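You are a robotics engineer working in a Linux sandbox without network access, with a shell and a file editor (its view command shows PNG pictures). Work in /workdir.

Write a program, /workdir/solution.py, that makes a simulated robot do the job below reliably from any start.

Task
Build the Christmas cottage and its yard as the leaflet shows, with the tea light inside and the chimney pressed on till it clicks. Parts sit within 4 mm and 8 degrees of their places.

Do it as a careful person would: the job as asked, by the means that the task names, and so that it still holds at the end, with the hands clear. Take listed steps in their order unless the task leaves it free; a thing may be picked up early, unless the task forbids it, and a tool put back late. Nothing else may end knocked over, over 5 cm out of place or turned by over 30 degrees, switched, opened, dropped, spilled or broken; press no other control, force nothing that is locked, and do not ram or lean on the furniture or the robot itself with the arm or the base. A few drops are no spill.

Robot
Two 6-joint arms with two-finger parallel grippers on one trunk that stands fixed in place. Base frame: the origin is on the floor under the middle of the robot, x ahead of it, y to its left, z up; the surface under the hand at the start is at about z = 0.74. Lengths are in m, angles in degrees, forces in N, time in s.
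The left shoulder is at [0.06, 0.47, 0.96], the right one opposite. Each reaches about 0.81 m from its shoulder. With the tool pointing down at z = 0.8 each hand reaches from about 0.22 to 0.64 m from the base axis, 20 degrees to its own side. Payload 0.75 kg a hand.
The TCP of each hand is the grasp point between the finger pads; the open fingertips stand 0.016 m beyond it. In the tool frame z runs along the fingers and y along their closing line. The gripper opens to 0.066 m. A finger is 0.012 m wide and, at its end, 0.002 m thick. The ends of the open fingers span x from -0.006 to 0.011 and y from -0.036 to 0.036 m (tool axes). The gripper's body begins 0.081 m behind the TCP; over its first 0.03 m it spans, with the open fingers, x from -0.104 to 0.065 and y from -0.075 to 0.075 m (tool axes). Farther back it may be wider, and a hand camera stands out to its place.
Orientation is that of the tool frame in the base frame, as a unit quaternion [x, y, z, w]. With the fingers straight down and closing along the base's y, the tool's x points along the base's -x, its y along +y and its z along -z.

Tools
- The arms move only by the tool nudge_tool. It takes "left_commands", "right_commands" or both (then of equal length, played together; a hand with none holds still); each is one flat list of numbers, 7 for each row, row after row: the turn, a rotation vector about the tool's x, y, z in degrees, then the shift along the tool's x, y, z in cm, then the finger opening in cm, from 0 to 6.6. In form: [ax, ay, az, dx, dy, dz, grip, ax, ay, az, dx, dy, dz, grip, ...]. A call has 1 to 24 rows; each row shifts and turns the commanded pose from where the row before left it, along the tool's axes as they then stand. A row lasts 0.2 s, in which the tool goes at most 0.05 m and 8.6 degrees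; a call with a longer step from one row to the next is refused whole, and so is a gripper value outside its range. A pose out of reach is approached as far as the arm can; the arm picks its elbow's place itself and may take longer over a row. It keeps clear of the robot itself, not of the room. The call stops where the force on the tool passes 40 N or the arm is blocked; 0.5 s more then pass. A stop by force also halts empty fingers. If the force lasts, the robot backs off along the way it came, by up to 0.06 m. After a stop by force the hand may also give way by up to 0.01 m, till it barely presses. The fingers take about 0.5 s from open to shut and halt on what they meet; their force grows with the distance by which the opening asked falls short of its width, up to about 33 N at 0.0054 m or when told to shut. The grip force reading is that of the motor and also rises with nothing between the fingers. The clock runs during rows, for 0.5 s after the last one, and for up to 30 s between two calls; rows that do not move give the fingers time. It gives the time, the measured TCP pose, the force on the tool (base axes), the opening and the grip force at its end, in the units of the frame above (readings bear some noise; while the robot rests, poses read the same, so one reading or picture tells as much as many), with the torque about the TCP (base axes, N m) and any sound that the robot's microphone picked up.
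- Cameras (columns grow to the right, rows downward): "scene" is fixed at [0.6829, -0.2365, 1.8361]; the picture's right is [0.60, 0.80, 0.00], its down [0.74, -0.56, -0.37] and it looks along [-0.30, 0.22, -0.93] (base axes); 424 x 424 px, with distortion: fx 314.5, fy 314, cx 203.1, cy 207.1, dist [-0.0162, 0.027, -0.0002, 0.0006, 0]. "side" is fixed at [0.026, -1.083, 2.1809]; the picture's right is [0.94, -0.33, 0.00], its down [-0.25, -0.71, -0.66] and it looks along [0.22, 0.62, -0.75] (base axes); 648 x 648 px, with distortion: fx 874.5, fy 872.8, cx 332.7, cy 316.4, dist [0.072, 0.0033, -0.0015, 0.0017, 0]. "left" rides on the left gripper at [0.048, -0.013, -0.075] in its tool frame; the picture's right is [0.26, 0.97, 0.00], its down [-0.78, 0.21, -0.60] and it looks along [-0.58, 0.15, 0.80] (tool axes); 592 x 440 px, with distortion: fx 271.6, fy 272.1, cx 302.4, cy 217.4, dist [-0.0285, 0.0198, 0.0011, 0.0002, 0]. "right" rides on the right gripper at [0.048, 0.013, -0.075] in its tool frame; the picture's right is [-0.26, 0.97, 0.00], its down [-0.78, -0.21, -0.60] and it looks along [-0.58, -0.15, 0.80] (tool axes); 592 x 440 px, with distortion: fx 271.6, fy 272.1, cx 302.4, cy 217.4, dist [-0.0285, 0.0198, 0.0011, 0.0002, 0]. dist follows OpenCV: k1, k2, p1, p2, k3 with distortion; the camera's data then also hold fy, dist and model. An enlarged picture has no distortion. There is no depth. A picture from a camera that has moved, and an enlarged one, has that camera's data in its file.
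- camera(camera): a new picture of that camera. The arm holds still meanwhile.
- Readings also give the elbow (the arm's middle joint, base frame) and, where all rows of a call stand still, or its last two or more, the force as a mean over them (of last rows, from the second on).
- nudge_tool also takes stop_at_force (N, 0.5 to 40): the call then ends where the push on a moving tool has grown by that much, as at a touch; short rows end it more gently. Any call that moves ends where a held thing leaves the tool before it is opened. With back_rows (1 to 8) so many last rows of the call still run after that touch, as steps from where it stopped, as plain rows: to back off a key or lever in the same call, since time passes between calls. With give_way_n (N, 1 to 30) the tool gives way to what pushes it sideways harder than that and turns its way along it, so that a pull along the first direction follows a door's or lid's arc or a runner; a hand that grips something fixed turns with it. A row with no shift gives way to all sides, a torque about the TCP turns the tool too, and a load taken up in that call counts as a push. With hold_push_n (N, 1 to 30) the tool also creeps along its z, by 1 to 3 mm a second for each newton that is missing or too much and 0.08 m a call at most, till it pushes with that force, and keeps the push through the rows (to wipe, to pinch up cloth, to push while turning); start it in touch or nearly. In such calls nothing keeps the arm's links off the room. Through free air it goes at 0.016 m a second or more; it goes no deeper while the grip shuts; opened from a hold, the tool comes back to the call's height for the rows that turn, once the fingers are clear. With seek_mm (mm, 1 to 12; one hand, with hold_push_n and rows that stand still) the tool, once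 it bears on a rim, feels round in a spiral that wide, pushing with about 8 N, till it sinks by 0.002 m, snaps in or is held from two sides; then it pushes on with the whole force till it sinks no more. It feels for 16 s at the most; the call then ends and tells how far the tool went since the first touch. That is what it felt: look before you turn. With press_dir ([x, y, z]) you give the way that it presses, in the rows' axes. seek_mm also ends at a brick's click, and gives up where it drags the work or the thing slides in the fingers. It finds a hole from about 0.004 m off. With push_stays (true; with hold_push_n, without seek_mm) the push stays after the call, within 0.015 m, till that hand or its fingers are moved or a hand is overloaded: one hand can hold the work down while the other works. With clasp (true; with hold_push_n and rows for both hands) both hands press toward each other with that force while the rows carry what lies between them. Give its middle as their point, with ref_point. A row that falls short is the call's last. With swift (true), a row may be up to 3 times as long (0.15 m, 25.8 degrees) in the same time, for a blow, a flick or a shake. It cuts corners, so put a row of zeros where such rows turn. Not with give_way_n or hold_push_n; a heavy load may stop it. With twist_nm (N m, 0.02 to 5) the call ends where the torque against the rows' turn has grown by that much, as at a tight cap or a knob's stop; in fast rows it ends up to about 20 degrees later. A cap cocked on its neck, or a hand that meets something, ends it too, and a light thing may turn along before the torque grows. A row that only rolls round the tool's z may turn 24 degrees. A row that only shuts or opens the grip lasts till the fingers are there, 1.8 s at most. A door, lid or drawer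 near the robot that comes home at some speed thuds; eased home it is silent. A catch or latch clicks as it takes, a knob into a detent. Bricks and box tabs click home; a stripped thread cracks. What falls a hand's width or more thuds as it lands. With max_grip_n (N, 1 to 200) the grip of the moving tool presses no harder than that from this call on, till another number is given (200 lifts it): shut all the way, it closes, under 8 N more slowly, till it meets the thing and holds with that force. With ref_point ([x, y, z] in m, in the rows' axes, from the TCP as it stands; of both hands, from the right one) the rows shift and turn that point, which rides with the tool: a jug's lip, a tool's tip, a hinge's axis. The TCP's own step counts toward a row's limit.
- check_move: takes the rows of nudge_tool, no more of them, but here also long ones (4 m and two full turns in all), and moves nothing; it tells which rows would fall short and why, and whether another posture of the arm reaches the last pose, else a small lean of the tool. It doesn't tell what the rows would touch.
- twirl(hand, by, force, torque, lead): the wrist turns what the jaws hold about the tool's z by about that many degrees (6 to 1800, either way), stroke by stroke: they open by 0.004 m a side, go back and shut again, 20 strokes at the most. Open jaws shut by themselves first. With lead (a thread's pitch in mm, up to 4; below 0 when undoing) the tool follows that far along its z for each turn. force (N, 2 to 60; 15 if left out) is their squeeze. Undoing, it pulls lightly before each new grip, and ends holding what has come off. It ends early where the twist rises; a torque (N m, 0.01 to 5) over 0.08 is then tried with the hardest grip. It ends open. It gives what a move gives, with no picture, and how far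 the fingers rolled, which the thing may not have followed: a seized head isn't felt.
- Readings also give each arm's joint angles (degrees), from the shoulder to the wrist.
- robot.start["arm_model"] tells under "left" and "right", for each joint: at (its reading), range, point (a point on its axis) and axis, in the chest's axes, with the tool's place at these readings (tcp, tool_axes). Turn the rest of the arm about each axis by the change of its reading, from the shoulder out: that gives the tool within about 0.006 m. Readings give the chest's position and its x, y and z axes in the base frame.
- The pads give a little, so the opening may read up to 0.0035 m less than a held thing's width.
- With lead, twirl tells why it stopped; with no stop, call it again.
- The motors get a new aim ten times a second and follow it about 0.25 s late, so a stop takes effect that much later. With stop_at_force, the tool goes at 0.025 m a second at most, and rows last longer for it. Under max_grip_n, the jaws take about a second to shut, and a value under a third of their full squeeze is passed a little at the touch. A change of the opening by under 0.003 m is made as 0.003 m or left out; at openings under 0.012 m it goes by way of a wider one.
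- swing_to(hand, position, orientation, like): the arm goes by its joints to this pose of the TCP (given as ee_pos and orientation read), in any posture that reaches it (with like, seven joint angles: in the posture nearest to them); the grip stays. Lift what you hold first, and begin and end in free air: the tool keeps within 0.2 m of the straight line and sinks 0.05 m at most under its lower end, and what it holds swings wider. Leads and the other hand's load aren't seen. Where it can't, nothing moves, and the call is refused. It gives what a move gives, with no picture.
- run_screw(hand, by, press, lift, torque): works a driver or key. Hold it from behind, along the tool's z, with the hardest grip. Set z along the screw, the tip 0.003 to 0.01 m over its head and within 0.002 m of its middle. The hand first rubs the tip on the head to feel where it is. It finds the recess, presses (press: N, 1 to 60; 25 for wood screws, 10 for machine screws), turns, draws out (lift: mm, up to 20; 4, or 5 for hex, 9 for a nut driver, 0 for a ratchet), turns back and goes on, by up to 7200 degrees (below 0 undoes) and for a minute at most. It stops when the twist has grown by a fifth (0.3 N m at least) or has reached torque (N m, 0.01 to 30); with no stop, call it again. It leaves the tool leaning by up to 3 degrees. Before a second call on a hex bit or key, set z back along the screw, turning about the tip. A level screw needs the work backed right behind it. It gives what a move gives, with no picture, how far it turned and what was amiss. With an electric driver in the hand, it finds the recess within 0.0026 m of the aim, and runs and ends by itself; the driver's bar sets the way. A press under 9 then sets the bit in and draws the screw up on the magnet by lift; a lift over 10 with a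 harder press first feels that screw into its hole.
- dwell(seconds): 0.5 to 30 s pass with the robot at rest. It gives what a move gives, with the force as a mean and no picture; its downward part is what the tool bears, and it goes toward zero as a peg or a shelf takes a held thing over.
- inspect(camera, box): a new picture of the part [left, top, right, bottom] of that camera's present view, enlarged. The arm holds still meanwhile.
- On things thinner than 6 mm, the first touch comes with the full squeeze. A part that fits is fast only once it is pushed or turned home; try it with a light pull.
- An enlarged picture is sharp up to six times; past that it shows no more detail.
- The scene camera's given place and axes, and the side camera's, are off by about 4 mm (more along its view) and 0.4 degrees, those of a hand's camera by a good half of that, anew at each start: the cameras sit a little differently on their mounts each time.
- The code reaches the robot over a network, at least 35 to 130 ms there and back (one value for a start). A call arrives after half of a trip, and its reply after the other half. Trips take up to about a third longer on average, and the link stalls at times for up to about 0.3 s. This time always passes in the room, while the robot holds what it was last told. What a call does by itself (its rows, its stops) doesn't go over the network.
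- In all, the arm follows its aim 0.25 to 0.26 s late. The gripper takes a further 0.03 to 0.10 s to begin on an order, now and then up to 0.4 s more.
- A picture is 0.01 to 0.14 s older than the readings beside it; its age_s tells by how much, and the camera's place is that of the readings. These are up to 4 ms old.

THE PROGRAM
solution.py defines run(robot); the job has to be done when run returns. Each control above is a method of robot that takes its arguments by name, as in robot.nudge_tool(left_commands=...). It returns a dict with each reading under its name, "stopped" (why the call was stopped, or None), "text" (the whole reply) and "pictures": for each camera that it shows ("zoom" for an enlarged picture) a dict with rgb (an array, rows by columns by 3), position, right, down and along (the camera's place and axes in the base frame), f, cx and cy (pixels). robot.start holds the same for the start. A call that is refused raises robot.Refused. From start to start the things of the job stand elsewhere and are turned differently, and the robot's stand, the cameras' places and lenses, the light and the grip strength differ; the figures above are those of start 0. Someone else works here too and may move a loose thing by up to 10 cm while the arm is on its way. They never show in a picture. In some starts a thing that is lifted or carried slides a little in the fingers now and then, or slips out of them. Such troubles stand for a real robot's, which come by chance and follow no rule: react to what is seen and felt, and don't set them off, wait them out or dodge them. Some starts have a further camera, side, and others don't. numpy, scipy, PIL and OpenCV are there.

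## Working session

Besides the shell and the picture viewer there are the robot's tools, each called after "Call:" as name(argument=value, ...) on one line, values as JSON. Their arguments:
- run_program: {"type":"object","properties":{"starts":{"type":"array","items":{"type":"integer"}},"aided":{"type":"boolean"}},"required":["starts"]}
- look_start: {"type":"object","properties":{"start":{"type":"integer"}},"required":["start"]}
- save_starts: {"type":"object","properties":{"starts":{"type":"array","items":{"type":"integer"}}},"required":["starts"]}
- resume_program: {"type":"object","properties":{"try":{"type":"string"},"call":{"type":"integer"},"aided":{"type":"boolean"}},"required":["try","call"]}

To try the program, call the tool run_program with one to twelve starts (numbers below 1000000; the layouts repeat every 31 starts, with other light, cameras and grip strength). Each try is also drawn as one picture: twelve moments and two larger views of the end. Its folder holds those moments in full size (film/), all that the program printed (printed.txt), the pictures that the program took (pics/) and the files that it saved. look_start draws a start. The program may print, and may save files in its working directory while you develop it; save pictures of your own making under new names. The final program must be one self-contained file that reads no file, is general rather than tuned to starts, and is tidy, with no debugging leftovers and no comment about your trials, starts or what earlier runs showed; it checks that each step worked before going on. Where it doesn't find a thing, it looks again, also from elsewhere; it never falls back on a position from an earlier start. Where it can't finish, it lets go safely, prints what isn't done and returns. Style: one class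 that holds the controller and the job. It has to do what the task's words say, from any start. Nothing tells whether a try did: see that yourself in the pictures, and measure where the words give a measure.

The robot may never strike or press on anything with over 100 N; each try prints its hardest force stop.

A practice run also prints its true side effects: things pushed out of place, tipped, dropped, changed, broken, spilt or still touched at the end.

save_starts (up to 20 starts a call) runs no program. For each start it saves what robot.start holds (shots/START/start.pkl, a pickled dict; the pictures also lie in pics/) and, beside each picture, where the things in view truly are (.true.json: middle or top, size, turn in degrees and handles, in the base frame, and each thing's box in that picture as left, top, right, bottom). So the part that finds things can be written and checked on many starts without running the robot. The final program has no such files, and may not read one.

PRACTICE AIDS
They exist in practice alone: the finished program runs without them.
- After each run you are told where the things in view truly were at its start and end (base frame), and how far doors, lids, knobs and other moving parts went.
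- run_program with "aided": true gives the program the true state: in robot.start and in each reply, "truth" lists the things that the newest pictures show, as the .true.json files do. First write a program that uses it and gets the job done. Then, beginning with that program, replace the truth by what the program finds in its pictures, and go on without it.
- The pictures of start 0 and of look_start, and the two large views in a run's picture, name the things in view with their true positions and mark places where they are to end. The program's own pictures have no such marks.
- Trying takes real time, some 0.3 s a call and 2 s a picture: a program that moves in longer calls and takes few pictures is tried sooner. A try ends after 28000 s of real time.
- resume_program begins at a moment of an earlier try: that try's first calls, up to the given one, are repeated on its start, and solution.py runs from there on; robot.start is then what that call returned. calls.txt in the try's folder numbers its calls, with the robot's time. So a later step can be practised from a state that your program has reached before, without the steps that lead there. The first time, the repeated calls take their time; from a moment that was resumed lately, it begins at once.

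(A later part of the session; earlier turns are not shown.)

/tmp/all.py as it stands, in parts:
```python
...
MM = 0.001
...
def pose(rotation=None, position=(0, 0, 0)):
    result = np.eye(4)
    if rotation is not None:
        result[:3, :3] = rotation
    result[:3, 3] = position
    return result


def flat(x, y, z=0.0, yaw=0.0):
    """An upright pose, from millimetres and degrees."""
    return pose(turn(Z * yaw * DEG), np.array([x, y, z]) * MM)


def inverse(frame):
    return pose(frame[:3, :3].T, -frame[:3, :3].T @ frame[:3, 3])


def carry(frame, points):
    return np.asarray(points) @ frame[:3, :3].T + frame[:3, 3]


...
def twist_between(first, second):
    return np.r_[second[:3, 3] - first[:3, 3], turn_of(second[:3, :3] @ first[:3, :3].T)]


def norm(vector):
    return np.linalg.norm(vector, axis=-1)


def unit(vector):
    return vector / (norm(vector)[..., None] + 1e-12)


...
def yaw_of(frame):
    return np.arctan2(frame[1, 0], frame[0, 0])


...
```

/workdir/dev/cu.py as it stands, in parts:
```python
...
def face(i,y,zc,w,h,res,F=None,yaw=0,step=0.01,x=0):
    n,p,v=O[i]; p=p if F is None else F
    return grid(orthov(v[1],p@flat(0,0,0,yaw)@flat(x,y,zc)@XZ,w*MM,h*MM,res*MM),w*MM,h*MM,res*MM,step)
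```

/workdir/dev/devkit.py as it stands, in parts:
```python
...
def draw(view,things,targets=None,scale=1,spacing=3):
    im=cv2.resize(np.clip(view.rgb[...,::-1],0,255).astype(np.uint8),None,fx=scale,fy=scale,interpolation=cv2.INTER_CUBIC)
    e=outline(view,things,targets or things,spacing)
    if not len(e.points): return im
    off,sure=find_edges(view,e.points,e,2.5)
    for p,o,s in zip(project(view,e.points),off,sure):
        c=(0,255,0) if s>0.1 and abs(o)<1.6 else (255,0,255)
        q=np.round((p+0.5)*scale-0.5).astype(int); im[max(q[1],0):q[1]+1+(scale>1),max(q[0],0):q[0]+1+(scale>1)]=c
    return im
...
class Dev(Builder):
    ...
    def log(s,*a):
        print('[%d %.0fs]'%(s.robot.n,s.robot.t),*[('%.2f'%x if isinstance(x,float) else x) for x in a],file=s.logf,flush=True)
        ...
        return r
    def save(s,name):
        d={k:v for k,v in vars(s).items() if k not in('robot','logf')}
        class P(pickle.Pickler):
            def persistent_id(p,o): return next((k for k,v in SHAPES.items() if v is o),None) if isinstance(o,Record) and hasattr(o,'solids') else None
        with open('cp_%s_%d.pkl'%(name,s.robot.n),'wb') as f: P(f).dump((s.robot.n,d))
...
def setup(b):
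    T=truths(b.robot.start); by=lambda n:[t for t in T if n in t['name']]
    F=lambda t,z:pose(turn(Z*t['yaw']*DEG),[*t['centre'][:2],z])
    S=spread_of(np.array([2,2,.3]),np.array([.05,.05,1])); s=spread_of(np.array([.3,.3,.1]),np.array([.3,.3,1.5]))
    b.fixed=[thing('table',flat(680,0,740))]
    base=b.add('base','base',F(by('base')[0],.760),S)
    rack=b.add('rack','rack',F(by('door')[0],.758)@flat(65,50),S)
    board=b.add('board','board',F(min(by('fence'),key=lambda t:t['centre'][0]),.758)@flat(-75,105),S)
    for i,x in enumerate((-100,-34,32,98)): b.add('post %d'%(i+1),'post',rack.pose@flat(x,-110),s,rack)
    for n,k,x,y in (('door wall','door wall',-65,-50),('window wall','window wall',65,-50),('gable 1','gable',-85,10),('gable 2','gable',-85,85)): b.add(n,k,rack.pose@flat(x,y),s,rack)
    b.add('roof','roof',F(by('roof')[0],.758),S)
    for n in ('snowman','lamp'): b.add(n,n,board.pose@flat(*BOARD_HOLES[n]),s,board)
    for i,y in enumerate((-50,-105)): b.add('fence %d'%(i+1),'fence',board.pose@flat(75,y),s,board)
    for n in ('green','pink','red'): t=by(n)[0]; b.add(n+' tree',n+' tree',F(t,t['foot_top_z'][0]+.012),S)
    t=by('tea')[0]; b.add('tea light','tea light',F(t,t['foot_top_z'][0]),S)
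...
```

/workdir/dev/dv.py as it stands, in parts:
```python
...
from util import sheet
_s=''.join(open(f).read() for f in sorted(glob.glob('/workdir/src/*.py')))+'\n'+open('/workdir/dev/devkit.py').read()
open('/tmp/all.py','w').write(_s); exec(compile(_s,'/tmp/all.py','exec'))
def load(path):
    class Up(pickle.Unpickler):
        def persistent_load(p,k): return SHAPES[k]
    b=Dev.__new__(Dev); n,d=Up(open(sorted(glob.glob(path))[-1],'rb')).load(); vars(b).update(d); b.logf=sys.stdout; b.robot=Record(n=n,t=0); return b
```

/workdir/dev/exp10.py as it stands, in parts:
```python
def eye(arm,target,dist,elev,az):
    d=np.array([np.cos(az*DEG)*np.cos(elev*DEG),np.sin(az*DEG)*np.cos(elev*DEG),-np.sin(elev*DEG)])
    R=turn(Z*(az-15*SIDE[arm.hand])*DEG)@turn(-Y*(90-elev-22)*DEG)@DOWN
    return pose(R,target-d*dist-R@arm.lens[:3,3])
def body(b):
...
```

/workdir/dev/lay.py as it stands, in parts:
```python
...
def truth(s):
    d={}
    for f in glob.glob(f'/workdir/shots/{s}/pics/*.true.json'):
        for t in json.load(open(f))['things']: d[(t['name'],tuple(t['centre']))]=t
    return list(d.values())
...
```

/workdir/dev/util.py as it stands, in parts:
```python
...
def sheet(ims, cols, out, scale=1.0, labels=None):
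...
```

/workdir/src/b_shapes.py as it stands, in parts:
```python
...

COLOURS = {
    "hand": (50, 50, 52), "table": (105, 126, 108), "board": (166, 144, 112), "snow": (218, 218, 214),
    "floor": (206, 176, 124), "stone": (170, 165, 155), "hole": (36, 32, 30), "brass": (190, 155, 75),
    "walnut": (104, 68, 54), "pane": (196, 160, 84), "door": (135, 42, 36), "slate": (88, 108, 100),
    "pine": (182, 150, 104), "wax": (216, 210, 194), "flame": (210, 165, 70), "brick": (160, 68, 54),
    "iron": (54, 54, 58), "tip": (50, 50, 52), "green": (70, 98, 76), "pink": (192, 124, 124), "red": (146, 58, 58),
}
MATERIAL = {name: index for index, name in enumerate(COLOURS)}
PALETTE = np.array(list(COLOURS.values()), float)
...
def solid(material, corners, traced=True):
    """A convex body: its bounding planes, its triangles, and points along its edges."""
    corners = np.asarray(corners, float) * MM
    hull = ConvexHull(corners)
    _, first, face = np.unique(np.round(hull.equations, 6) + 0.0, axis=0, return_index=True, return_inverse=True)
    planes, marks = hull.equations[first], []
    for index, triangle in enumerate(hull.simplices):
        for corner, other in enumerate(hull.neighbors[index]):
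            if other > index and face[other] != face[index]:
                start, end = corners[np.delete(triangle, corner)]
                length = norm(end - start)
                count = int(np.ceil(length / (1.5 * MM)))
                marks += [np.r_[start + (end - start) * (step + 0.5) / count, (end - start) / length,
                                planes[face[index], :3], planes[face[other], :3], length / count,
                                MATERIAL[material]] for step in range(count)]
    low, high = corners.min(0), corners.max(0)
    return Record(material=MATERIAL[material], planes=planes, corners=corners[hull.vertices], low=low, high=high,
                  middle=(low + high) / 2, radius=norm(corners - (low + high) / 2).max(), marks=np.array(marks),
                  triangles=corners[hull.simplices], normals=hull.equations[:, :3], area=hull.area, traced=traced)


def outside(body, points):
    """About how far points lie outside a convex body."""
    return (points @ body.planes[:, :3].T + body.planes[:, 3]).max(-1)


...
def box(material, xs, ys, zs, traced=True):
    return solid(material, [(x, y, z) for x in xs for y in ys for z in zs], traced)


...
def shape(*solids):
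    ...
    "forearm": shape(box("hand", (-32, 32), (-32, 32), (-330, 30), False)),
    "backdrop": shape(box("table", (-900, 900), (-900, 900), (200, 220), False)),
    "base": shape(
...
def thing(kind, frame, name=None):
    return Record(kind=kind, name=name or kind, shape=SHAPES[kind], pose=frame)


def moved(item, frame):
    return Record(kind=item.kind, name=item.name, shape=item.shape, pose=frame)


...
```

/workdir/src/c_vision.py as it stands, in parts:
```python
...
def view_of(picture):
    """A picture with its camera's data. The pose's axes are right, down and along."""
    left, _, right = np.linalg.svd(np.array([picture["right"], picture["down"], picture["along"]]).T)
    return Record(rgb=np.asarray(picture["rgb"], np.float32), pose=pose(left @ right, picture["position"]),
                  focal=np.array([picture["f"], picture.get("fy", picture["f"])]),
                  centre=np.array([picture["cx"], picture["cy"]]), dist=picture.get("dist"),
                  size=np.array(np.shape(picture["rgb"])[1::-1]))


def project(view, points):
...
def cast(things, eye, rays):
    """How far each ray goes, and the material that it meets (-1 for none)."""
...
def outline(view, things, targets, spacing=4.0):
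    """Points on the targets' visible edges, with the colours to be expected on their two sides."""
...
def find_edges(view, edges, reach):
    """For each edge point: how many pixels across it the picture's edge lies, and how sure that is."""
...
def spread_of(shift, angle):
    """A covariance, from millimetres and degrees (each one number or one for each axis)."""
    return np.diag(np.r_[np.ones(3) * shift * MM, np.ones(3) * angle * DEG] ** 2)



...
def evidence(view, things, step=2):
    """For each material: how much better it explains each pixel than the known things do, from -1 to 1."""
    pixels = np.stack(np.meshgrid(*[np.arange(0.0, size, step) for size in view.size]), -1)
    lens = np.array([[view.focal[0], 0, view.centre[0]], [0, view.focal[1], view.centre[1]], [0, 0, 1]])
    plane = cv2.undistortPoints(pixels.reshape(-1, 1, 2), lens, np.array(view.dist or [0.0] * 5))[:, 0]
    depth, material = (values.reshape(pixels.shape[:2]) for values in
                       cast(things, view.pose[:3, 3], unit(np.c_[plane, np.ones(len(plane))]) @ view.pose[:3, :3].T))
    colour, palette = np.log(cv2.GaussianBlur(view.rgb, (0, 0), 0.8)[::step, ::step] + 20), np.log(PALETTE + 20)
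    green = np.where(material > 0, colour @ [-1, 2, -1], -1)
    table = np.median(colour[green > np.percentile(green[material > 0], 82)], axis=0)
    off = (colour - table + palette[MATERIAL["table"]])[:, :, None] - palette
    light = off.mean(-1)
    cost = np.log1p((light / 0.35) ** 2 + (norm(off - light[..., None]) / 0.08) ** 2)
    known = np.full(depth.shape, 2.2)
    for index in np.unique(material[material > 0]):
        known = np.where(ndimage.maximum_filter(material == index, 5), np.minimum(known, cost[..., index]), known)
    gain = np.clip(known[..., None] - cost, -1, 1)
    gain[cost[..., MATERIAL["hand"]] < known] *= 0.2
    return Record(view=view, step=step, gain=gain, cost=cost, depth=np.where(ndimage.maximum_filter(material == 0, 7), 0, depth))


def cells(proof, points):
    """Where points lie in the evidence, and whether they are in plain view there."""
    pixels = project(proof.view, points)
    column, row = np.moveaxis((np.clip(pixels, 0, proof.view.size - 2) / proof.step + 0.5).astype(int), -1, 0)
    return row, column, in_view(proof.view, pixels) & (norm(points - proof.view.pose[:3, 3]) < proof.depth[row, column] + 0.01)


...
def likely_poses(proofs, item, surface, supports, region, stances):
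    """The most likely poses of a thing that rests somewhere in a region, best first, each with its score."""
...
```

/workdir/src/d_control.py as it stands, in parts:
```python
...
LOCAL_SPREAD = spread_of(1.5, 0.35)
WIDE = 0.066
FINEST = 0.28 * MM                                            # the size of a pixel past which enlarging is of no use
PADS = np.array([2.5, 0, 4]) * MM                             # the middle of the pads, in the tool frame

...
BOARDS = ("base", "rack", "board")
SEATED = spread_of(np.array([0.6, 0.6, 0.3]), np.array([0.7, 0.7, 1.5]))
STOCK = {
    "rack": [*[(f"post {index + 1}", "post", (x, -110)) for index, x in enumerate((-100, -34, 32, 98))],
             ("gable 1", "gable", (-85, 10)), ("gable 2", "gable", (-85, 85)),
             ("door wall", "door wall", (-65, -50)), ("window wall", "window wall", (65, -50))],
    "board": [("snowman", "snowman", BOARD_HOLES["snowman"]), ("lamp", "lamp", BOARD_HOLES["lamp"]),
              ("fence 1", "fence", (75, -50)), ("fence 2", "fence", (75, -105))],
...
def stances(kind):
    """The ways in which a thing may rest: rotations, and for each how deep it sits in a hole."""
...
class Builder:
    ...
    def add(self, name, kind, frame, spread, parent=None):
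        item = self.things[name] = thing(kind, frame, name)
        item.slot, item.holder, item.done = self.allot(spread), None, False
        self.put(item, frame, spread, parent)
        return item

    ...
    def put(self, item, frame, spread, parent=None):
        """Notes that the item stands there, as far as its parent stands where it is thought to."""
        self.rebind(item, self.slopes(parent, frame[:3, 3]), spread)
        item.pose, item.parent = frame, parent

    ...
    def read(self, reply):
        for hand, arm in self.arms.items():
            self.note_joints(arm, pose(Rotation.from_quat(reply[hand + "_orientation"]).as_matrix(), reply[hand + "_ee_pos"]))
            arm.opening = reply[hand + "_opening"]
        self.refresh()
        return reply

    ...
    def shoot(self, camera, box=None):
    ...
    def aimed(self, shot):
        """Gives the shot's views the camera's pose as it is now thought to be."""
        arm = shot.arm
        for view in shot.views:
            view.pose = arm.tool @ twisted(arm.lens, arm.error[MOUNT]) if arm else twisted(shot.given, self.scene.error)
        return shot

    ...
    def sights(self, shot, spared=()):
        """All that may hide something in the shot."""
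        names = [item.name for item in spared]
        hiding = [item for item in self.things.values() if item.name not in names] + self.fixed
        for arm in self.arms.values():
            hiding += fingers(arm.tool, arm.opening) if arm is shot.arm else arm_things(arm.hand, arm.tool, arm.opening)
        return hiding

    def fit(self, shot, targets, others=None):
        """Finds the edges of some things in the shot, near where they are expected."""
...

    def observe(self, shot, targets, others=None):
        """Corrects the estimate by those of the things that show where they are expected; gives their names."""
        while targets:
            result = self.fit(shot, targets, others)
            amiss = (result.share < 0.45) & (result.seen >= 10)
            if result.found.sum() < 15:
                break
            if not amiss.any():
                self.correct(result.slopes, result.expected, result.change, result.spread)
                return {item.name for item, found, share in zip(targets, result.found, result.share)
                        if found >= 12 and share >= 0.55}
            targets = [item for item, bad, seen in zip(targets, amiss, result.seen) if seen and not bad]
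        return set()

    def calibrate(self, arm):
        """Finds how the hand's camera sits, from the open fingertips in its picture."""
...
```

```bash
cd /workdir && mkdir -p bak && cat > src/f_find.py <<'E'
    # ------------------------------------------------------------ finding the kit

    def family(self, item):
        """The item and all that stands on it."""
        return [item] + [member for other in self.things.values() if other.parent is item for member in self.family(other)]

    def relocate(self, item, frame, spread, parent=None):
        """Notes that the item, with all that stands on it, is somewhere else."""
        members, change = self.family(item), frame @ inverse(item.pose)
        self.put(item, frame, spread, parent)
        for member in members[1:]:
            self.put(member, change @ member.pose, SEATED, member.parent)

    def measure_table(self, shot):
        """Finds the table's edges, and so the wall to its left."""
        spots = np.stack(np.meshgrid(np.arange(0.1, 1.0, 0.005), np.arange(-0.9, 0.9, 0.005), [TABLE_TOP]), -1)[:, :, 0]
        proof = evidence(shot.views[0], [thing("backdrop", flat(550, 0, 520))])
        row, column, plain = cells(proof, spots)
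        green = spots[ndimage.binary_opening(plain & (proof.cost[row, column, MATERIAL["table"]] < 1.2), iterations=3)] / MM
        (near, right, _), (_, left, top) = np.percentile(green, [0.1, 99.9], axis=0)
        self.fixed = [fixture(box("table", (near - 5, 1200), (right - 5, left + 5), (top - 30, top))),
                      fixture(box("snow", (0, 1200), (left + 15, left + 100), (top - 30, top + 600), False))]
        return spots

    def measure_leaflet(self, shot, spots):
        """Rules out the space in which the leaflet stands."""
        proof, table = evidence(shot.views[0], self.sights(shot)), self.fixed[0].shape.solids[0]
        row, column, plain = cells(proof, spots)
        white = plain & (proof.gain[row, column, MATERIAL["snow"]] > 0.3) & (outside(table, spots - 0.02 * Z + 0.03 * Y) < 0)
        labels, count = ndimage.label(ndimage.binary_opening(ndimage.binary_closing(white, iterations=2), iterations=3))
        if count:
            near, right, top = spots[labels == 1 + np.bincount(labels.ravel())[1:].argmax()].min(0) / MM
            self.fixed.append(fixture(solid("hand", [(x, y, top + z) for x, z in ((near - 5, 0), (near + 90, 320), (1200, 320), (1200, 0))
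                                                     for y in (right - 10, 900)], False)))

    def options(self, item, shots, near=None):
        """Where the shots' colours suggest that a thing is: anywhere on the table, or near a point."""
        members, table = self.family(item), self.fixed[0].shape.solids[0]
        proofs = [evidence(view, self.sights(shot, members)) for shot in shots for view in self.aimed(shot).views[-2:]]
        surface = np.vstack([np.c_[carry(local, rows[:, :3]), rows[:, 3:6] @ local[:3, :3].T, rows[:, 6]] for local, rows
                             in ((inverse(item.pose) @ member.pose, member.shape.patches) for member in members)])
        region = np.c_[table.low[:2], np.minimum(table.high[:2], [0.62 if item.kind in BOARDS else 0.82, 1])]
        if near is not None:
            region = np.clip(near[:2, None] + [-0.16, 0.16], region[:, :1], region[:, 1:])
        boards = [] if item.kind in BOARDS else [self.things[name] for name in BOARDS]
        distinct = []
        for option in likely_poses(proofs, item, surface, self.fixed[:1] + boards, region, stances(item.kind)):
            if option.share > 0.1 and all(norm(twist_between(option.pose, other.pose) * [1, 1, 1, 0.05, 0.05, 0.05]) > 0.02
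                                          for other in distinct):
                distinct.append(option)
        return distinct

    def find_board(self, item, shots, near=None):
        """Finds the base, the rack or the board; the edges of it and of what stands on it tell which way round it is."""
        def trial(option):
            self.relocate(item, option.pose, spread_of(np.array([8, 8, 0.4]), np.array([0.05, 0.05, 4])))
            return sum((1.5 * fit.found - fit.seen).sum() for fit in (self.fit(shot, self.family(item)) for shot in shots))

        options, before = self.options(item, shots, near)[:3], item.pose
        options += [Record(pose=options[0].pose @ flat(0, 0, 0, yaw)) for yaw in (90, 180, 270) if options]
        if options and trial(max(options, key=trial)) > 0:
            return any([item.name in self.observe(shot, self.family(item)) for shot in shots])
        self.relocate(item, before, spread_of(np.array([8, 8, 0.4]), np.array([0.05, 0.05, 4])))
        return False

    def find_part(self, item, shots, near=None):
        options = self.options(item, shots, near)
        if options and options[0].share > 0.25:
            upright = options[0].pose[2, 2] > 0.9999
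            self.relocate(item, options[0].pose, spread_of(np.array([4, 4, 1]), np.array([1, 1, 5])) if upright else spread_of(4, 8))
            return True
        return False
E
python - <<'E'
s=open('/workdir/src/b_shapes.py').read()
s=s.replace('''def moved(item''','''def fixture(body):
    """A part of the room. Only the points of other things are tried against it."""
    return Record(kind="room", name="room", pose=np.eye(4), shape=Record(
        solids=[body], skin=body.corners, middle=body.middle, radius=body.radius, middles=body.middle[None],
        radii=np.array([body.radius])))


def moved(item''')
s=s.replace('''            if other > index and face[other] != face[index]:''','''            if other > index and face[other] != face[index]:''')
open('/workdir/src/b_shapes.py','w').write(s)
s=open('/workdir/src/d_control.py').read()
s=s.replace("WIDE = 0.066\n","WIDE = 0.066\nTABLE_TOP = 0.74\n")
open('/workdir/src/d_control.py','w').write(s)
s=open('/workdir/dev/devkit.py').read()
s=s.replace("find_edges(view,e.points,e,2.5)","find_edges(view,e,2.5)")
a=s.index("    def observe("); b=s.index("    def save(")
s=s[:a]+'''    def fit(s,shot,targets,others=None):
        r=super().fit(shot,targets,others); s.lastfit=(r,targets); return r
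    def observe(s,shot,targets,others=None):
        got=super().observe(shot,targets,others); r,T=s.lastfit; d=r.change.reshape(-1,6)*U
        s.log('  see#%d'%s.k,shot.camera[0],'sur %.1f'%np.sqrt(r.change@np.linalg.solve(r.expected,r.change)),' '.join('%s%s:%d/%d(%.1f)'%('' if t.name in got else '~',t.name.replace(' ','')[:5]+t.name[-1]*t.name[-1].isdigit(),f,n,norm(x[:3])) for t,f,n,x in zip(T,r.found,r.seen,d) if n>=5),
              'DROPPED '+','.join(t.name for t in targets if not any(t is u for u in T) and len(outline(shot.views[0],s.sights(shot),[t]).points)>4) if len(T)<len(targets) else '')
        if s.keep:
            s.aimed(shot); os.makedirs('see',exist_ok=True)
            cv2.imwrite('see/%03d.jpg'%s.k,np.hstack([draw(v,others+targets if others else s.sights(shot),targets)[:min(u.size[1] for u in shot.views)] for v in shot.views]),[1,90])
        s.k+=1
        return got
'''+s[b:]
open('/workdir/dev/devkit.py','w').write(s)
E
cat > dev/sv.py <<'E'
from lay import *
class Replay:
    Refused=Exception
    def __init__(s,rec): s.rec=rec; s.start=rec[0]; s.i=0
    def __getattr__(s,n):
        def f(**k): s.i+=1; return s.rec[s.i]
        return f
def begin(S):
    os.makedirs(f'/tmp/sv/{S}',exist_ok=True); os.chdir(f'/tmp/sv/{S}')
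    b=Dev(Replay(pickle.load(open(f'/workdir/runs/014_start{S}/rec.pkl','rb')))); A=list(b.arms.values())
    for a in A: b.calibrate(a)
    for a in A: b.read(b.robot.swing_to())
    sc=b.shoot('scene'); sc.views+=b.shoot('scene',[1]).views+b.shoot('scene',[1]).views
    return b,sc,[b.shoot(a.hand) for a in A]
def check(b,S):
    out=[]
    for it in b.things.values():
        key={'post':'corner','tea light':'tea','window wall':'window','door wall':'door'}.get(it.kind,it.kind.split()[0])
        T=[t for t in truth(S) if key in t['name']]
        if not T or it.name in('post 2','post 3','post 4','gable 1','gable 2','door wall','window wall','fence 2'): continue
        m=carry(it.pose,it.shape.middle); t=min(T,key=lambda t:norm(m-t['centre']))
        tilt=np.degrees(np.arccos(np.clip(it.pose[2,2],-1,1)))
        out.append('%s %.0f/%.0f%s'%(it.name[:4],norm((m-t['centre'])[:2])*1e3,(m-t['centre'])[2]*1e3,' y%.0f'%((np.degrees(yaw_of(it.pose))-t['yaw']+90)%(360 if it.kind=='base' else 180)-90) if it.kind in('base','roof','post','fence') else ' t%.0f:%.0f'%(tilt,t['tilt'])))
    c=b.things['chimney'].pose; print(S,' | '.join(out),'| chim',c[:3,3],'t%.0f'%np.degrees(np.arccos(np.clip(c[2,2],-1,1))))
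if __name__=='__main__':
  for S in map(int,sys.argv[1:]):
    b,sc,H=begin(S); t0=time.time(); spots=b.measure_table(sc); far=flat(0,0,-5000); ok=[]
    for n in BOARDS:
        it=b.add(n,n,far,SEATED)
        for name,kind,spot in STOCK.get(n,()): b.add(name,kind,far@flat(*spot),SEATED,it)
        ok.append(b.find_board(it,[sc]))
    t1=time.time(); b.measure_leaflet(sc,spots)
    for h in H: b.observe(h,list(b.things.values()))
    sh=[]
    for n in ('roof','green tree','red tree','pink tree','tea light','chimney'):
        it=b.add(n,n,far,SEATED); o=b.options(it,[sc]+H); sh.append('%.2f'%o[0].share+'(%.2f)'%(max([p.score for p in o if norm(p.pose[:3,3]-o[0].pose[:3,3])>.05]+[0])/o[0].score) if o else 'none')
        if o: b.relocate(it,o[0].pose,spread_of(4,8))
    print(S,ok,[np.r_[f.shape.solids[0].low[:2],f.shape.solids[0].high[1]] for f in b.fixed[::2]],sh,'%.0fs %.0fs'%(t1-t0,time.time()-t1)); check(b,S)
    cv2.imwrite('all.png',np.hstack([draw(v,b.sights(s),list(b.things.values()))[:424] for s in [sc]+H for v in b.aimed(s).views[-2:]]))
    b.save('sv')
E
python dev/sv.py 0 1 2>&1 | tail -20
```

```text
Traceback (most recent call last):
  File "/workdir/dev/sv.py", line 27, in <module>
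    b,sc,H=begin(S); t0=time.time(); spots=b.measure_table(sc); far=flat(0,0,-5000); ok=[]
                                           ~~~~~~~~~~~~~~~^^^^
  File "/tmp/all.py", line 1111, in measure_table
    proof = evidence(shot.views[0], [thing("backdrop", flat(550, 0, 520))])
  File "/tmp/all.py", line 564, in evidence
    plane = cv2.undistortPoints(pixels.reshape(-1, 1, 2), lens, np.array(view.dist or [0.0] * 5))[:, 0]
                                                                         ^^^^^^^^^^^^^^^^^^^^^^
ValueError: The truth value of an array with more than one element is ambiguous. Use a.any() or a.all()
```

```bash
cd /workdir && sed -i 's/np.array(view.dist or \[0.0\] \* 5))/view.dist)/; s/dist=picture.get("dist"),/dist=np.array(picture["dist"]) if "dist" in picture else None,/' src/c_vision.py && python dev/sv.py 0 1 2>&1 | tail -20
```

```text
0 [True, False, True] [array([ 0.11, -0.6 ,  0.71]), array([ 0.7 , -0.04,  0.9 ])] ['0.12(0.00)', 'none', 'none', '0.31(0.77)', '0.77(0.65)', '0.43(0.92)'] 7s 11s
0 base 4/0 y0 | post 602/-5758 y78 | fenc 6/0 y0 | roof 598/-19 y53 | gree 601/-5758 t0:0 | red  543/-5752 t0:0 | pink 363/-12 t0:0 | tea  6/-0 t0:0 | chim [0.62 0.68 0.75] t47
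1 [True, False, True] [array([ 0.1 , -0.89,  0.89]), array([0.2 , 0.69, 0.9 ])] ['none', '0.22(0.00)', 'none', '0.10(0.00)', '0.71(0.96)', '0.25(0.96)'] 6s 11s
1 base 5/0 y0 | post 579/-5758 y83 | fenc 293/0 y-0 | roof 584/-5758 y83 | gree 10/4 t107:102 | red  629/-5752 t0:0 | pink 22/11 t58:106 | tea  158/-20 t121:0 | chim [0.66 0.06 0.75] t46
```

```bash
cd /workdir && cat > dev/col.py <<'E'
from sv import *
acc={}
for S in (0,1,3,4,5,8,9,10,12,14):
    b,sc,H=begin(S); b.keep=False
    T=truth(S); b.robot.start=dict(b.robot.start,truth=T); b.fixed=[]
    import dv; 
    try: setup(b)
    except Exception as e: print(S,e); continue
    b.fixed=[fixture(box('table',(300,680),(-500,500),(710,740)))]
    for t in T:
        for n in ('green','pink','red','tea'):
            if n in t['name'] and t['tilt']>3: b.things[n+(' tree' if n!='tea' else ' light')].pose=flat(0,0,-5000)
    for s in [sc]+H: b.observe(s,list(b.things.values()))
    for s in [sc]+H:
        for view in b.aimed(s).views[-2:]:
            step=2; pixels=np.stack(np.meshgrid(*[np.arange(0.0,size,step) for size in view.size]),-1)
            lens=np.array([[view.focal[0],0,view.centre[0]],[0,view.focal[1],view.centre[1]],[0,0,1]])
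            plane=cv2.undistortPoints(pixels.reshape(-1,1,2),lens,view.dist)[:,0]
            d,m=(v.reshape(pixels.shape[:2]) for v in cast(b.sights(s),view.pose[:3,3],unit(np.c_[plane,np.ones(len(plane))])@view.pose[:3,:3].T))
            c=np.log(cv2.GaussianBlur(view.rgb,(0,0),0.8)[::2,::2]+20)
            g=np.where(m>0,c@[-1,2,-1],-1); tab=np.median(c[g>np.percentile(g[m>0],82)],0)
            for name,i in MATERIAL.items():
                k=ndimage.binary_erosion(m==i,iterations=1)
                if k.sum()>3:
                    x=c[k]-tab+np.log(PALETTE[1]+20); acc.setdefault(name,[]).append((s.camera,x[np.random.randint(len(x),size=60)]))
for n,L in acc.items():
    x=np.vstack([a for _,a in L]); med=np.median(x,0); l=(x-med).mean(1); ch=x-med-l[:,None]
    print('%-7s'%n,len(L),np.round(np.exp(med)-20),COLOURS[n],'light',np.percentile(l,[10,90]),'rb',np.percentile(ch@[.707,0,-.707],[10,90]),'g',np.percentile(ch@[-.408,.816,-.408],[10,90]))
pickle.dump(acc,open('/tmp/acc.pkl','wb'))
E
sed -i "s/b.fixed=\[thing('table',flat(680,0,740))\]/b.fixed=[fixture(box('table',(260,1200),(-600,620),(710,740)))]/" dev/devkit.py; python dev/col.py; grep see /tmp/sv/{0,1,4}/log.txt | cut -c1-330
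```

```text
hand    40 [59. 63. 60.] (50, 50, 52) light [-0.3   0.69] rb [-0.03  0.03] g [-0.01  0.02]
table   40 [108. 128. 110.] (105, 126, 108) light [-0.28  0.17] rb [-0.01  0.01] g [-0.02  0.  ]
board   40 [140. 136. 111.] (166, 144, 112) light [-0.33  0.15] rb [-0.03  0.02] g [-0.01  0.  ]
snow    40 [191. 206. 197.] (218, 218, 214) light [-0.23  0.08] rb [-0.01  0.04] g [-0.    0.01]
floor   28 [182. 174. 133.] (206, 176, 124) light [-0.09  0.09] rb [-0.04  0.03] g [-0.01  0.01]
stone   22 [147. 154. 141.] (170, 165, 155) light [-0.05  0.08] rb [-0.01  0.01] g [-0.  0.]
brass   26 [168. 158. 116.] (190, 155, 75) light [-0.12  0.13] rb [-0.05  0.05] g [-0.01  0.02]
walnut  27 [84. 73. 61.] (104, 68, 54) light [-0.21  0.19] rb [-0.03  0.03] g [-0.01  0.01]
slate   26 [ 87. 106.  93.] (88, 108, 100) light [-0.13  0.23] rb [-0.01  0.01] g [-0.02  0.  ]
wax     8 [193. 207. 189.] (216, 210, 194) light [-0.19  0.08] rb [-0.06  0.04] g [-0.01  0.03]
iron    27 [71. 75. 71.] (54, 54, 58) light [-0.32  0.23] rb [-0.02  0.05] g [-0.01  0.01]
green   17 [61. 81. 65.] (70, 98, 76) light [-0.18  0.2 ] rb [-0.02  0.03] g [-0.05  0.04]
pink    12 [132.  97.  90.] (192, 124, 124) light [-0.23  0.17] rb [-0.04  0.02] g [-0.01  0.03]
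pine    22 [137. 129.  97.] (182, 150, 104) light [-0.21  0.31] rb [-0.09  0.04] g [-0.01  0.01]
red     11 [93. 57. 51.] (146, 58, 58) light [-0.16  0.22] rb [-0.11  0.09] g [-0.06  0.06]
pane    11 [141. 127.  79.] (196, 160, 84) light [-0.14  0.11] rb [-0.07  0.04] g [-0.02  0.01]
door    13 [83. 48. 40.] (135, 42, 36) light [-0.11  0.1 ] rb [-0.09  0.07] g [-0.06  0.08]
flame   4 [155. 165. 115.] (210, 165, 70) light [-0.18  0.08] rb [-0.05  0.1 ] g [-0.03  0.02]
hole    1 [32. 35. 33.] (36, 32, 30) light [-0.24  0.04] rb [0.   0.02] g [-0.01  0.  ]
/tmp/sv/0/log.txt:[1 0s]   see#0 l sur 1.8 finge:58/61(4.2) other:61/62(4.1) 
/tmp/sv/0/log.txt:[2 0s]   see#1 r sur 2.2 finge:60/62(4.6) other:60/61(5.0) 
/tmp/sv/0/log.txt:[9 4s]   see#2 s sur 1.7 base:443/459(10.2) rack:68/68(10.8) board:195/195(10.1) post11:32/32(10.6) post22:41/43(10.6) post33:41/46(10.7) post44:41/44(10.7) doorw:37/43(10.8) windo:56/57(10.9) gable1:21/21(10.8) ~gable2:11/11(10.9) roof:123/179(11.3) snowm:34/43(10.0) lamp:37/37(10.0) green:34/34(10.7) pinkt:23
/tmp/sv/0/log.txt:[9 4s]   see#3 l sur 2.0 base:82/83(17.6) rack:20/22(18.9) post11:24/31(17.7) post22:28/38(14.5) post33:25/37(11.6) post44:23/32(9.4) doorw:48/59(18.5) windo:63/71(14.0) gable1:18/27(22.3) roof:60/81(23.3) 
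/tmp/sv/0/log.txt:[9 4s]   see#4 r sur 2.6 base:39/39(8.1) board:125/125(9.8) snowm:33/34(9.5) lamp:21/30(7.7) green:19/20(10.3) ~pinkt:4/7(12.0) redtr:24/31(10.2) teali:28/29(2.7) 
/tmp/sv/1/log.txt:[1 0s]   see#0 l sur 0.6 finge:57/60(0.9) other:61/62(0.9) 
/tmp/sv/1/log.txt:[2 0s]   see#1 r sur 1.6 finge:62/62(4.1) DROPPED 
/tmp/sv/1/log.txt:[9 4s]   see#2 s sur 1.4 base:405/420(8.1) rack:24/26(7.8) board:94/96(7.8) post11:22/22(7.3) post22:27/37(7.1) post33:32/35(7.0) post44:29/35(6.9) doorw:40/47(7.5) windo:66/71(7.3) gable1:12/17(8.0) roof:63/79(9.4) snowm:17/28(7.8) lamp:31/34(7.8) redtr:24/24(7.7) teali:22/27(7.6) 
/tmp/sv/1/log.txt:[9 4s]   see#3 l sur 3.5 base:70/73(10.2) rack:20/30(39.0) ~post22:4/7(39.5) post44:18/31(27.3) doorw:44/56(43.4) windo:62/66(31.0) gable1:17/25(47.4) gable2:13/19(51.5) roof:59/107(34.7) DROPPED post 1,post 3
/tmp/sv/1/log.txt:[9 4s]   see#4 r sur 2.7 base:42/42(53.1) board:106/106(21.1) snowm:25/39(22.2) lamp:25/28(28.1) ~redtr:9/9(26.5) teali:26/28(17.4) 
/tmp/sv/4/log.txt:[1 0s]   see#0 l sur 0.9 finge:55/60(1.4) other:61/62(1.4) 
/tmp/sv/4/log.txt:[2 0s]   see#1 r sur 2.7 finge:61/62(5.8) other:57/57(5.8) 
/tmp/sv/4/log.txt:[9 4s]   see#2 s sur 1.2 base:441/461(4.7) rack:54/57(4.5) board:189/189(4.6) post11:28/31(4.4) post22:24/29(4.5) post33:23/29(4.5) post44:24/28(4.5) doorw:50/54(4.4) windo:62/66(4.5) gable1:38/39(4.4) gable2:36/39(4.4) ~roof:86/178(4.6) ~snowm:16/31(4.6) lamp:29/29(4.6) green:26/27(4.8) DROPPED pink tree
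/tmp/sv/4/log.txt:[9 4s]   see#3 l sur 0.7 base:39/47(5.5) rack:60/88(3.7) post11:27/34(2.5) post22:19/30(2.7) post33:20/31(3.0) post44:23/30(3.5) doorw:51/63(3.0) windo:59/70(3.6) gable1:15/19(3.6) ~roof:39/84(4.8) 
/tmp/sv/4/log.txt:[9 4s]   see#4 r sur 1.7 base:34/34(9.3) board:129/144(7.2) snowm:30/31(7.3) ~green:8/10(7.3) DROPPED lamp,pink tree
```

```bash
cd /workdir && python - <<'E'
s=open('/workdir/src/b_shapes.py').read()
a=s.index('COLOURS = {'); b=s.index('MATERIAL =')
s=s[:a]+'''COLOURS = {
    "hand": (56, 56, 56), "table": (110, 122, 110), "board": (148, 132, 112), "snow": (198, 198, 198),
    "floor": (189, 167, 134), "stone": (153, 148, 142), "hole": (33, 33, 33), "brass": (174, 150, 108),
    "walnut": (87, 68, 59), "pane": (165, 136, 82), "door": (98, 46, 40), "slate": (91, 102, 94),
    "pine": (150, 128, 98), "wax": (200, 198, 188), "flame": (190, 162, 100), "brick": (128, 70, 58),
    "iron": (58, 57, 58), "tip": (52, 52, 52), "green": (60, 76, 62), "pink": (140, 94, 92), "red": (102, 54, 52),
}
'''+s[b:]
open('/workdir/src/b_shapes.py','w').write(s)
s=open('/workdir/src/c_vision.py').read()
a=s.index("    colour, palette = np.log(cv2"); b=s.index("    known = np.full(depth.shape")
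s=s[:a]+'''    colour, palette = np.log(cv2.GaussianBlur(view.rgb, (0, 0), 0.8)[::step, ::step] + 20), np.log(PALETTE + 20)
    green = np.where(material > 0, colour @ [-1, 2, -1], -1)
    table = np.median(colour[green > np.percentile(green[material > 0], 82)], axis=0)
    off = (colour - table + palette[MATERIAL["table"]])[:, :, None] - palette
    light = off.mean(-1)
    tinge = (norm(off - light[..., None]) / (0.025 + 0.15 * norm(palette - palette.mean(1, keepdims=True)))) ** 2
    own_light, own_tinge = (np.take_along_axis(values, np.maximum(material, 0)[..., None], -1)[..., 0] for values in (light, tinge))
    plain = (material > 0) * np.exp(-own_tinge / 2 - (own_light / 0.4) ** 2)
    shade = ndimage.gaussian_filter(plain * own_light, 15) / (ndimage.gaussian_filter(plain, 15) + 0.02)
    cost = np.log1p(((light - shade[..., None]) / 0.22) ** 2 + tinge)
'''+s[b:]
open('/workdir/src/c_vision.py','w').write(s)
E
sed -i 's/MATERIAL\["table"\]\] < 1.2)/MATERIAL["table"]] < np.minimum(proof.cost[row, column, MATERIAL["hand"]], 1.4))/' src/f_find.py
python dev/sv.py 0 1 3 2>&1 | tail -20
```

```text
0 [True, False, True] [array([ 0.26, -0.59,  0.62]), array([ 0.68, -0.04,  0.9 ])] ['0.10(0.00)', 'none', '0.16(0.97)', '0.64(0.97)', '0.75(0.57)', '0.99(0.99)'] 7s 11s
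0 base 4/1 y0 | post 602/-5758 y78 | fenc 5/-0 y0 | roof 6/-19 y3 | gree 601/-5758 t0:0 | red  813/-32 t93:0 | pink 557/-27 t107:0 | tea  8/-0 t0:0 | chim [0.25 0.31 0.74] t33
1 [True, False, True] [array([ 0.21, -0.53,  0.68]), array([0.62, 0.02, 0.9 ])] ['0.20(0.00)', '0.31(0.00)', '0.32(0.99)', '0.62(0.96)', '0.86(0.85)', '0.43(0.98)'] 7s 11s
1 base 3/0 y0 | post 579/-5758 y83 | fenc 2/0 y0 | roof 15/-19 y-1 | gree 6/1 t104:102 | red  871/-31 t89:0 | pink 707/14 t130:106 | tea  764/-23 t139:0 | chim [0.42 0.33 0.74] t30
3 [True, False, True] [array([ 0.27, -0.59,  0.63]), array([ 0.7, -0. ,  0.9])] ['0.11(0.00)', '0.22(0.00)', '0.16(0.91)', '0.64(0.95)', '0.55(0.97)', '0.44(0.67)'] 7s 11s
3 base 2/1 y0 | post 575/-5758 y86 | fenc 4/-0 y0 | roof 413/-19 y-35 | gree 2/0 t0:0 | red  794/-12 t138:0 | pink 641/1 t108:106 | tea  2/2 t42:42 | chim [ 0.47 -0.33  0.77] t83
```

```bash
cd /workdir && cat > /tmp/t.py <<'E'
import sys; sys.path.insert(0,'/workdir/dev')
from sv import *
b,sc,H=begin(0); spots=b.measure_table(sc); far=flat(0,0,-5000)
it=b.add('base','base',far,SEATED); b.find_board(it,[sc])
it=b.add('rack','rack',far,SEATED)
for name,kind,spot in STOCK['rack']: b.add(name,kind,far@flat(*spot),SEATED,it)
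for o in b.options(it,[sc])[:8]: print(o.pose[:3,3],np.degrees(yaw_of(o.pose)).round(),o.score*1e4,o.share)
p=evidence(sc.views[1],b.sights(sc))
ims=[np.uint8(sc.views[1].rgb[::2,::2,::-1])]+[cv2.applyColorMap(np.uint8(127+127*p.gain[...,MATERIAL[m]]),cv2.COLORMAP_JET) for m in ('board','snow','walnut','slate','table')]
sheet(ims,6,'/workdir/v/a.png',1.4)
E
python /tmp/t.py
```

```text
[ 0.46 -0.29  0.76] 87.0 979.4079289327954 0.7504854671233028
[ 0.46 -0.3   0.76] 171.0 947.1258699779665 0.7648203518703273
[ 0.45 -0.3   0.76] -3.0 944.2892266102649 0.8152392422705828
[ 0.45 -0.29  0.76] -95.0 910.6710051112323 0.7560289772245785
[0.45 0.36 0.76] -83.0 755.962172264993 0.5296017281008497
[0.46 0.34 0.76] -86.0 685.9583967227526 0.4631789155708807
[0.45 0.36 0.76] 89.0 606.6083841202303 0.4508470155752036
[0.45 0.36 0.76] -164.0 577.2275803532675 0.3916902010660151
```

View /workdir/v/a.png

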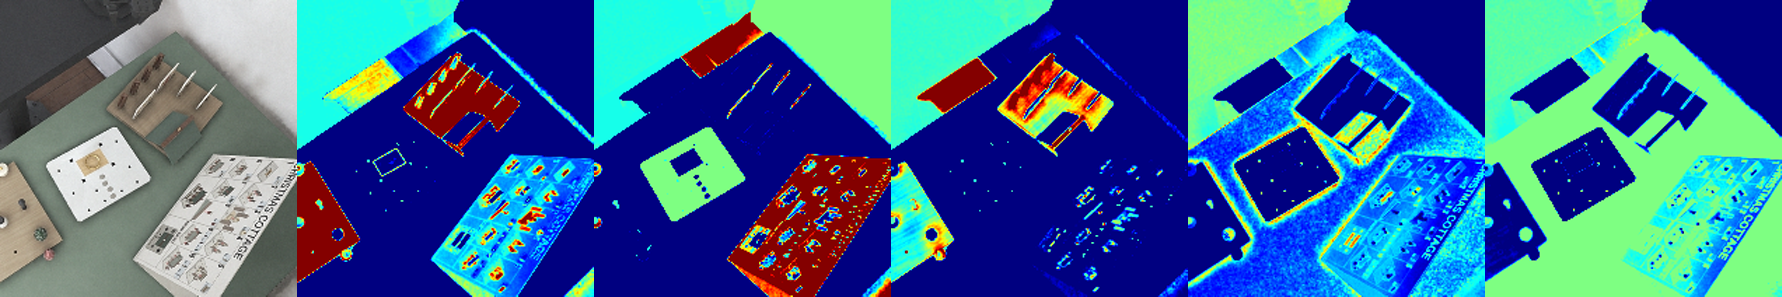

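```bash
cd /workdir && sed -i 's/depth=np.where(ndimage.maximum_filter(material == 0, 7), 0, depth))/\n                  depth=np.where(ndimage.maximum_filter(material == 0, 7) | (material < 0), 0, depth))/' src/c_vision.py && sed -i 's/^BOARDS = .*/BOARDS = ("base", "board", "rack")/' src/d_control.py && (python dev/sv.py 0 1 3 4 5 > /tmp/o1 2>&1 & python dev/sv.py 8 9 10 12 14 > /tmp/o2 2>&1; wait; cat /tmp/o1 /tmp/o2 | sed 's/array//g')
```

```text
0 [True, True, True] [([ 0.26, -0.59,  0.62]), ([ 0.68, -0.04,  0.9 ])] ['0.65(0.00)', '0.22(0.00)', '0.24(0.23)', '0.50(0.17)', '0.76(0.33)', '0.57(0.55)'] 16s 23s
0 base 5/0 y0 | fenc 5/-0 y0 | post 7/1 y0 | roof 6/-0 y-1 | gree 376/-21 t44:0 | red  9/-12 t0:0 | pink 7/-1 t17:0 | tea  8/-0 t0:0 | chim [ 0.28 -0.35  0.75] t86
1 [True, True, True] [([ 0.21, -0.53,  0.68]), ([0.62, 0.02, 0.9 ])] ['0.55(0.00)', '0.31(0.22)', '0.64(0.91)', '0.61(0.36)', '0.39(0.84)', '0.21(0.20)'] 16s 18s
1 base 4/0 y0 | fenc 3/0 y0 | post 4/1 y0 | roof 5/-0 y-1 | gree 5/-1 t100:102 | red  12/-7 t147:0 | pink 7/-0 t107:106 | tea  553/1 t102:0 | chim [ 0.49 -0.07  0.75] t92
3 [True, True, True] [([ 0.27, -0.59,  0.63]), ([ 0.7, -0. ,  0.9])] ['0.54(0.00)', '0.21(0.00)', '0.27(0.77)', '0.61(0.00)', '0.57(0.50)', '0.42(0.00)'] 16s 22s
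3 base 3/1 y0 | fenc 4/-0 y0 | post 2/1 y1 | roof 1/-0 y1 | gree 1/0 t0:0 | red  2/-3 t22:0 | pink 10/0 t98:106 | tea  2/1 t42:42 | chim [ 0.47 -0.33  0.77] t87
4 [True, True, True] [([ 0.27, -0.58,  0.62]), ([0.73, 0.  , 0.9 ])] ['0.55(0.00)', '0.25(0.43)', '0.74(0.49)', '0.48(0.41)', '0.88(0.63)', '0.30(0.23)'] 16s 21s
4 base 3/1 y1 | fenc 6/-0 y0 | post 2/1 y0 | roof 5/-0 y-3 | gree 22/-11 t66:0 | red  9/-1 t100:104 | pink 4/-0 t0:0 | tea  6/-3 t14:37 | chim [ 0.53 -0.22  0.77] t87
5 [True, True, True] [([ 0.27, -0.59,  0.63]), ([ 0.67, -0.03,  0.9 ])] ['0.66(0.00)', '0.41(0.31)', '0.36(0.43)', '0.53(0.24)', '0.65(0.65)', '0.26(0.73)'] 16s 20s
5 base 4/0 y0 | fenc 8/0 y1 | post 2/0 y1 | roof 6/-1 y-2 | gree 5/-0 t56:56 | red  9/-12 t0:0 | pink 6/0 t0:0 | tea  3/1 t87:90 | chim [ 0.44 -0.28  0.77] t87
8 [True, True, True] [([ 0.21, -0.49,  0.72]), ([0.59, 0.07, 0.9 ])] ['0.61(0.00)', '0.20(0.00)', '0.54(0.00)', '0.46(0.66)', '0.74(0.00)', '0.60(0.09)'] 17s 23s
8 base 8/0 y0 | fenc 7/0 y0 | post 9/1 y0 | roof 13/-0 y1 | gree 10/1 t0:0 | red  9/-2 t104:104 | pink 7/0 t0:0 | tea  13/9 t13:135 | chim [ 0.4  -0.09  0.77] t106
9 [True, True, True] [([ 0.27, -0.59,  0.63]), ([ 0.66, -0.01,  0.9 ])] ['0.59(0.00)', '0.66(0.27)', '0.20(0.69)', '0.54(0.00)', '0.68(0.21)', '0.19(0.00)'] 16s 21s
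9 base 8/1 y-0 | fenc 12/-0 y-1 | post 7/1 y-0 | roof 7/-0 y-2 | gree 11/5 t89:102 | red  14/-24 t101:0 | pink 10/-0 t0:0 | tea  9/1 t39:40 | chim [0.42 0.43 0.79] t129
10 [True, True, True] [([ 0.26, -0.58,  0.62]), ([0.67, 0.04, 0.9 ])] ['0.45(0.00)', 'none', '0.13(0.31)', '0.39(0.00)', '0.47(0.45)', '0.49(0.26)'] 16s 20s
10 base 2/0 y0 | fenc 1/0 y1 | post 2/0 y0 | roof 9/-1 y-4 | gree 644/-5752 t0:0 | red  161/-38 t108:0 | pink 5/1 t95:106 | tea  1/5 t71:90 | chim [ 0.51 -0.24  0.77] t95
12 [True, True, True] [([ 0.31, -0.54,  0.67]), ([0.72, 0.08, 0.9 ])] ['0.74(0.00)', '0.19(0.00)', '0.53(0.00)', '0.43(0.09)', '0.57(0.33)', '0.53(0.02)'] 17s 20s
12 base 2/0 y-0 | fenc 5/0 y1 | post 1/1 y1 | roof 3/-0 y4 | gree 4/1 t0:0 | red  5/-0 t105:104 | pink 5/-1 t104:106 | tea  5/0 t0:0 | chim [ 0.48 -0.22  0.77] t87
14 [True, True, True] [([ 0.27, -0.59,  0.63]), ([0.62, 0.  , 0.9 ])] ['0.75(0.00)', '0.44(0.03)', '0.19(0.86)', '0.63(0.00)', '0.72(0.26)', '0.56(0.21)'] 16s 20s
14 base 6/0 y-0 | fenc 6/-0 y0 | post 6/0 y0 | roof 7/-0 y-2 | gree 5/-0 t69:46 | red  8/0 t174:0 | pink 2/-1 t105:106 | tea  4/1 t34:39 | chim [ 0.58 -0.19  0.77] t89
```

```bash
cd /workdir && cat > /tmp/t.py <<'E'
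import sys; sys.path.insert(0,'/workdir/dev')
from sv import *
ims=[]
for S in (0,9,10,1):
    b,sc,H=begin(S); o=load(f'/tmp/sv/{S}/cp_sv*'); r=b.robot; vars(b).update(vars(o)); b.robot=r
    for h in H: h.arm=b.arms[h.camera]
    loose=[b.things[n] for n in ('green tree','red tree','pink tree','tea light','chimney')]
    for sh in (sc,H[1]):
        v=b.aimed(sh).views[-1]; p=evidence(v,b.sights(sh,loose))
        for n,m in (('green','green'),('red','red')):
            t=[t for t in truth(S) if n in t['name']][0]; c=np.int32(project(v,np.array(t['centre']))); w=int(.07*v.focal[0]/norm(t['centre']-v.pose[:3,3]))
            cut=lambda im:cv2.resize(cv2.getRectSubPix(im,(2*w,2*w),tuple(map(float,c))),(220,220),interpolation=cv2.INTER_NEAREST)
            ims+=[cut(np.uint8(v.rgb[...,::-1])),cut(cv2.resize(cv2.applyColorMap(np.uint8(127+127*p.gain[...,MATERIAL[m]]*(p.depth>0)),cv2.COLORMAP_JET),None,fx=2,fy=2,interpolation=0))]
sheet(ims,8,'/workdir/v/a.png')
E
python /tmp/t.py
```

```text
(no output)
```

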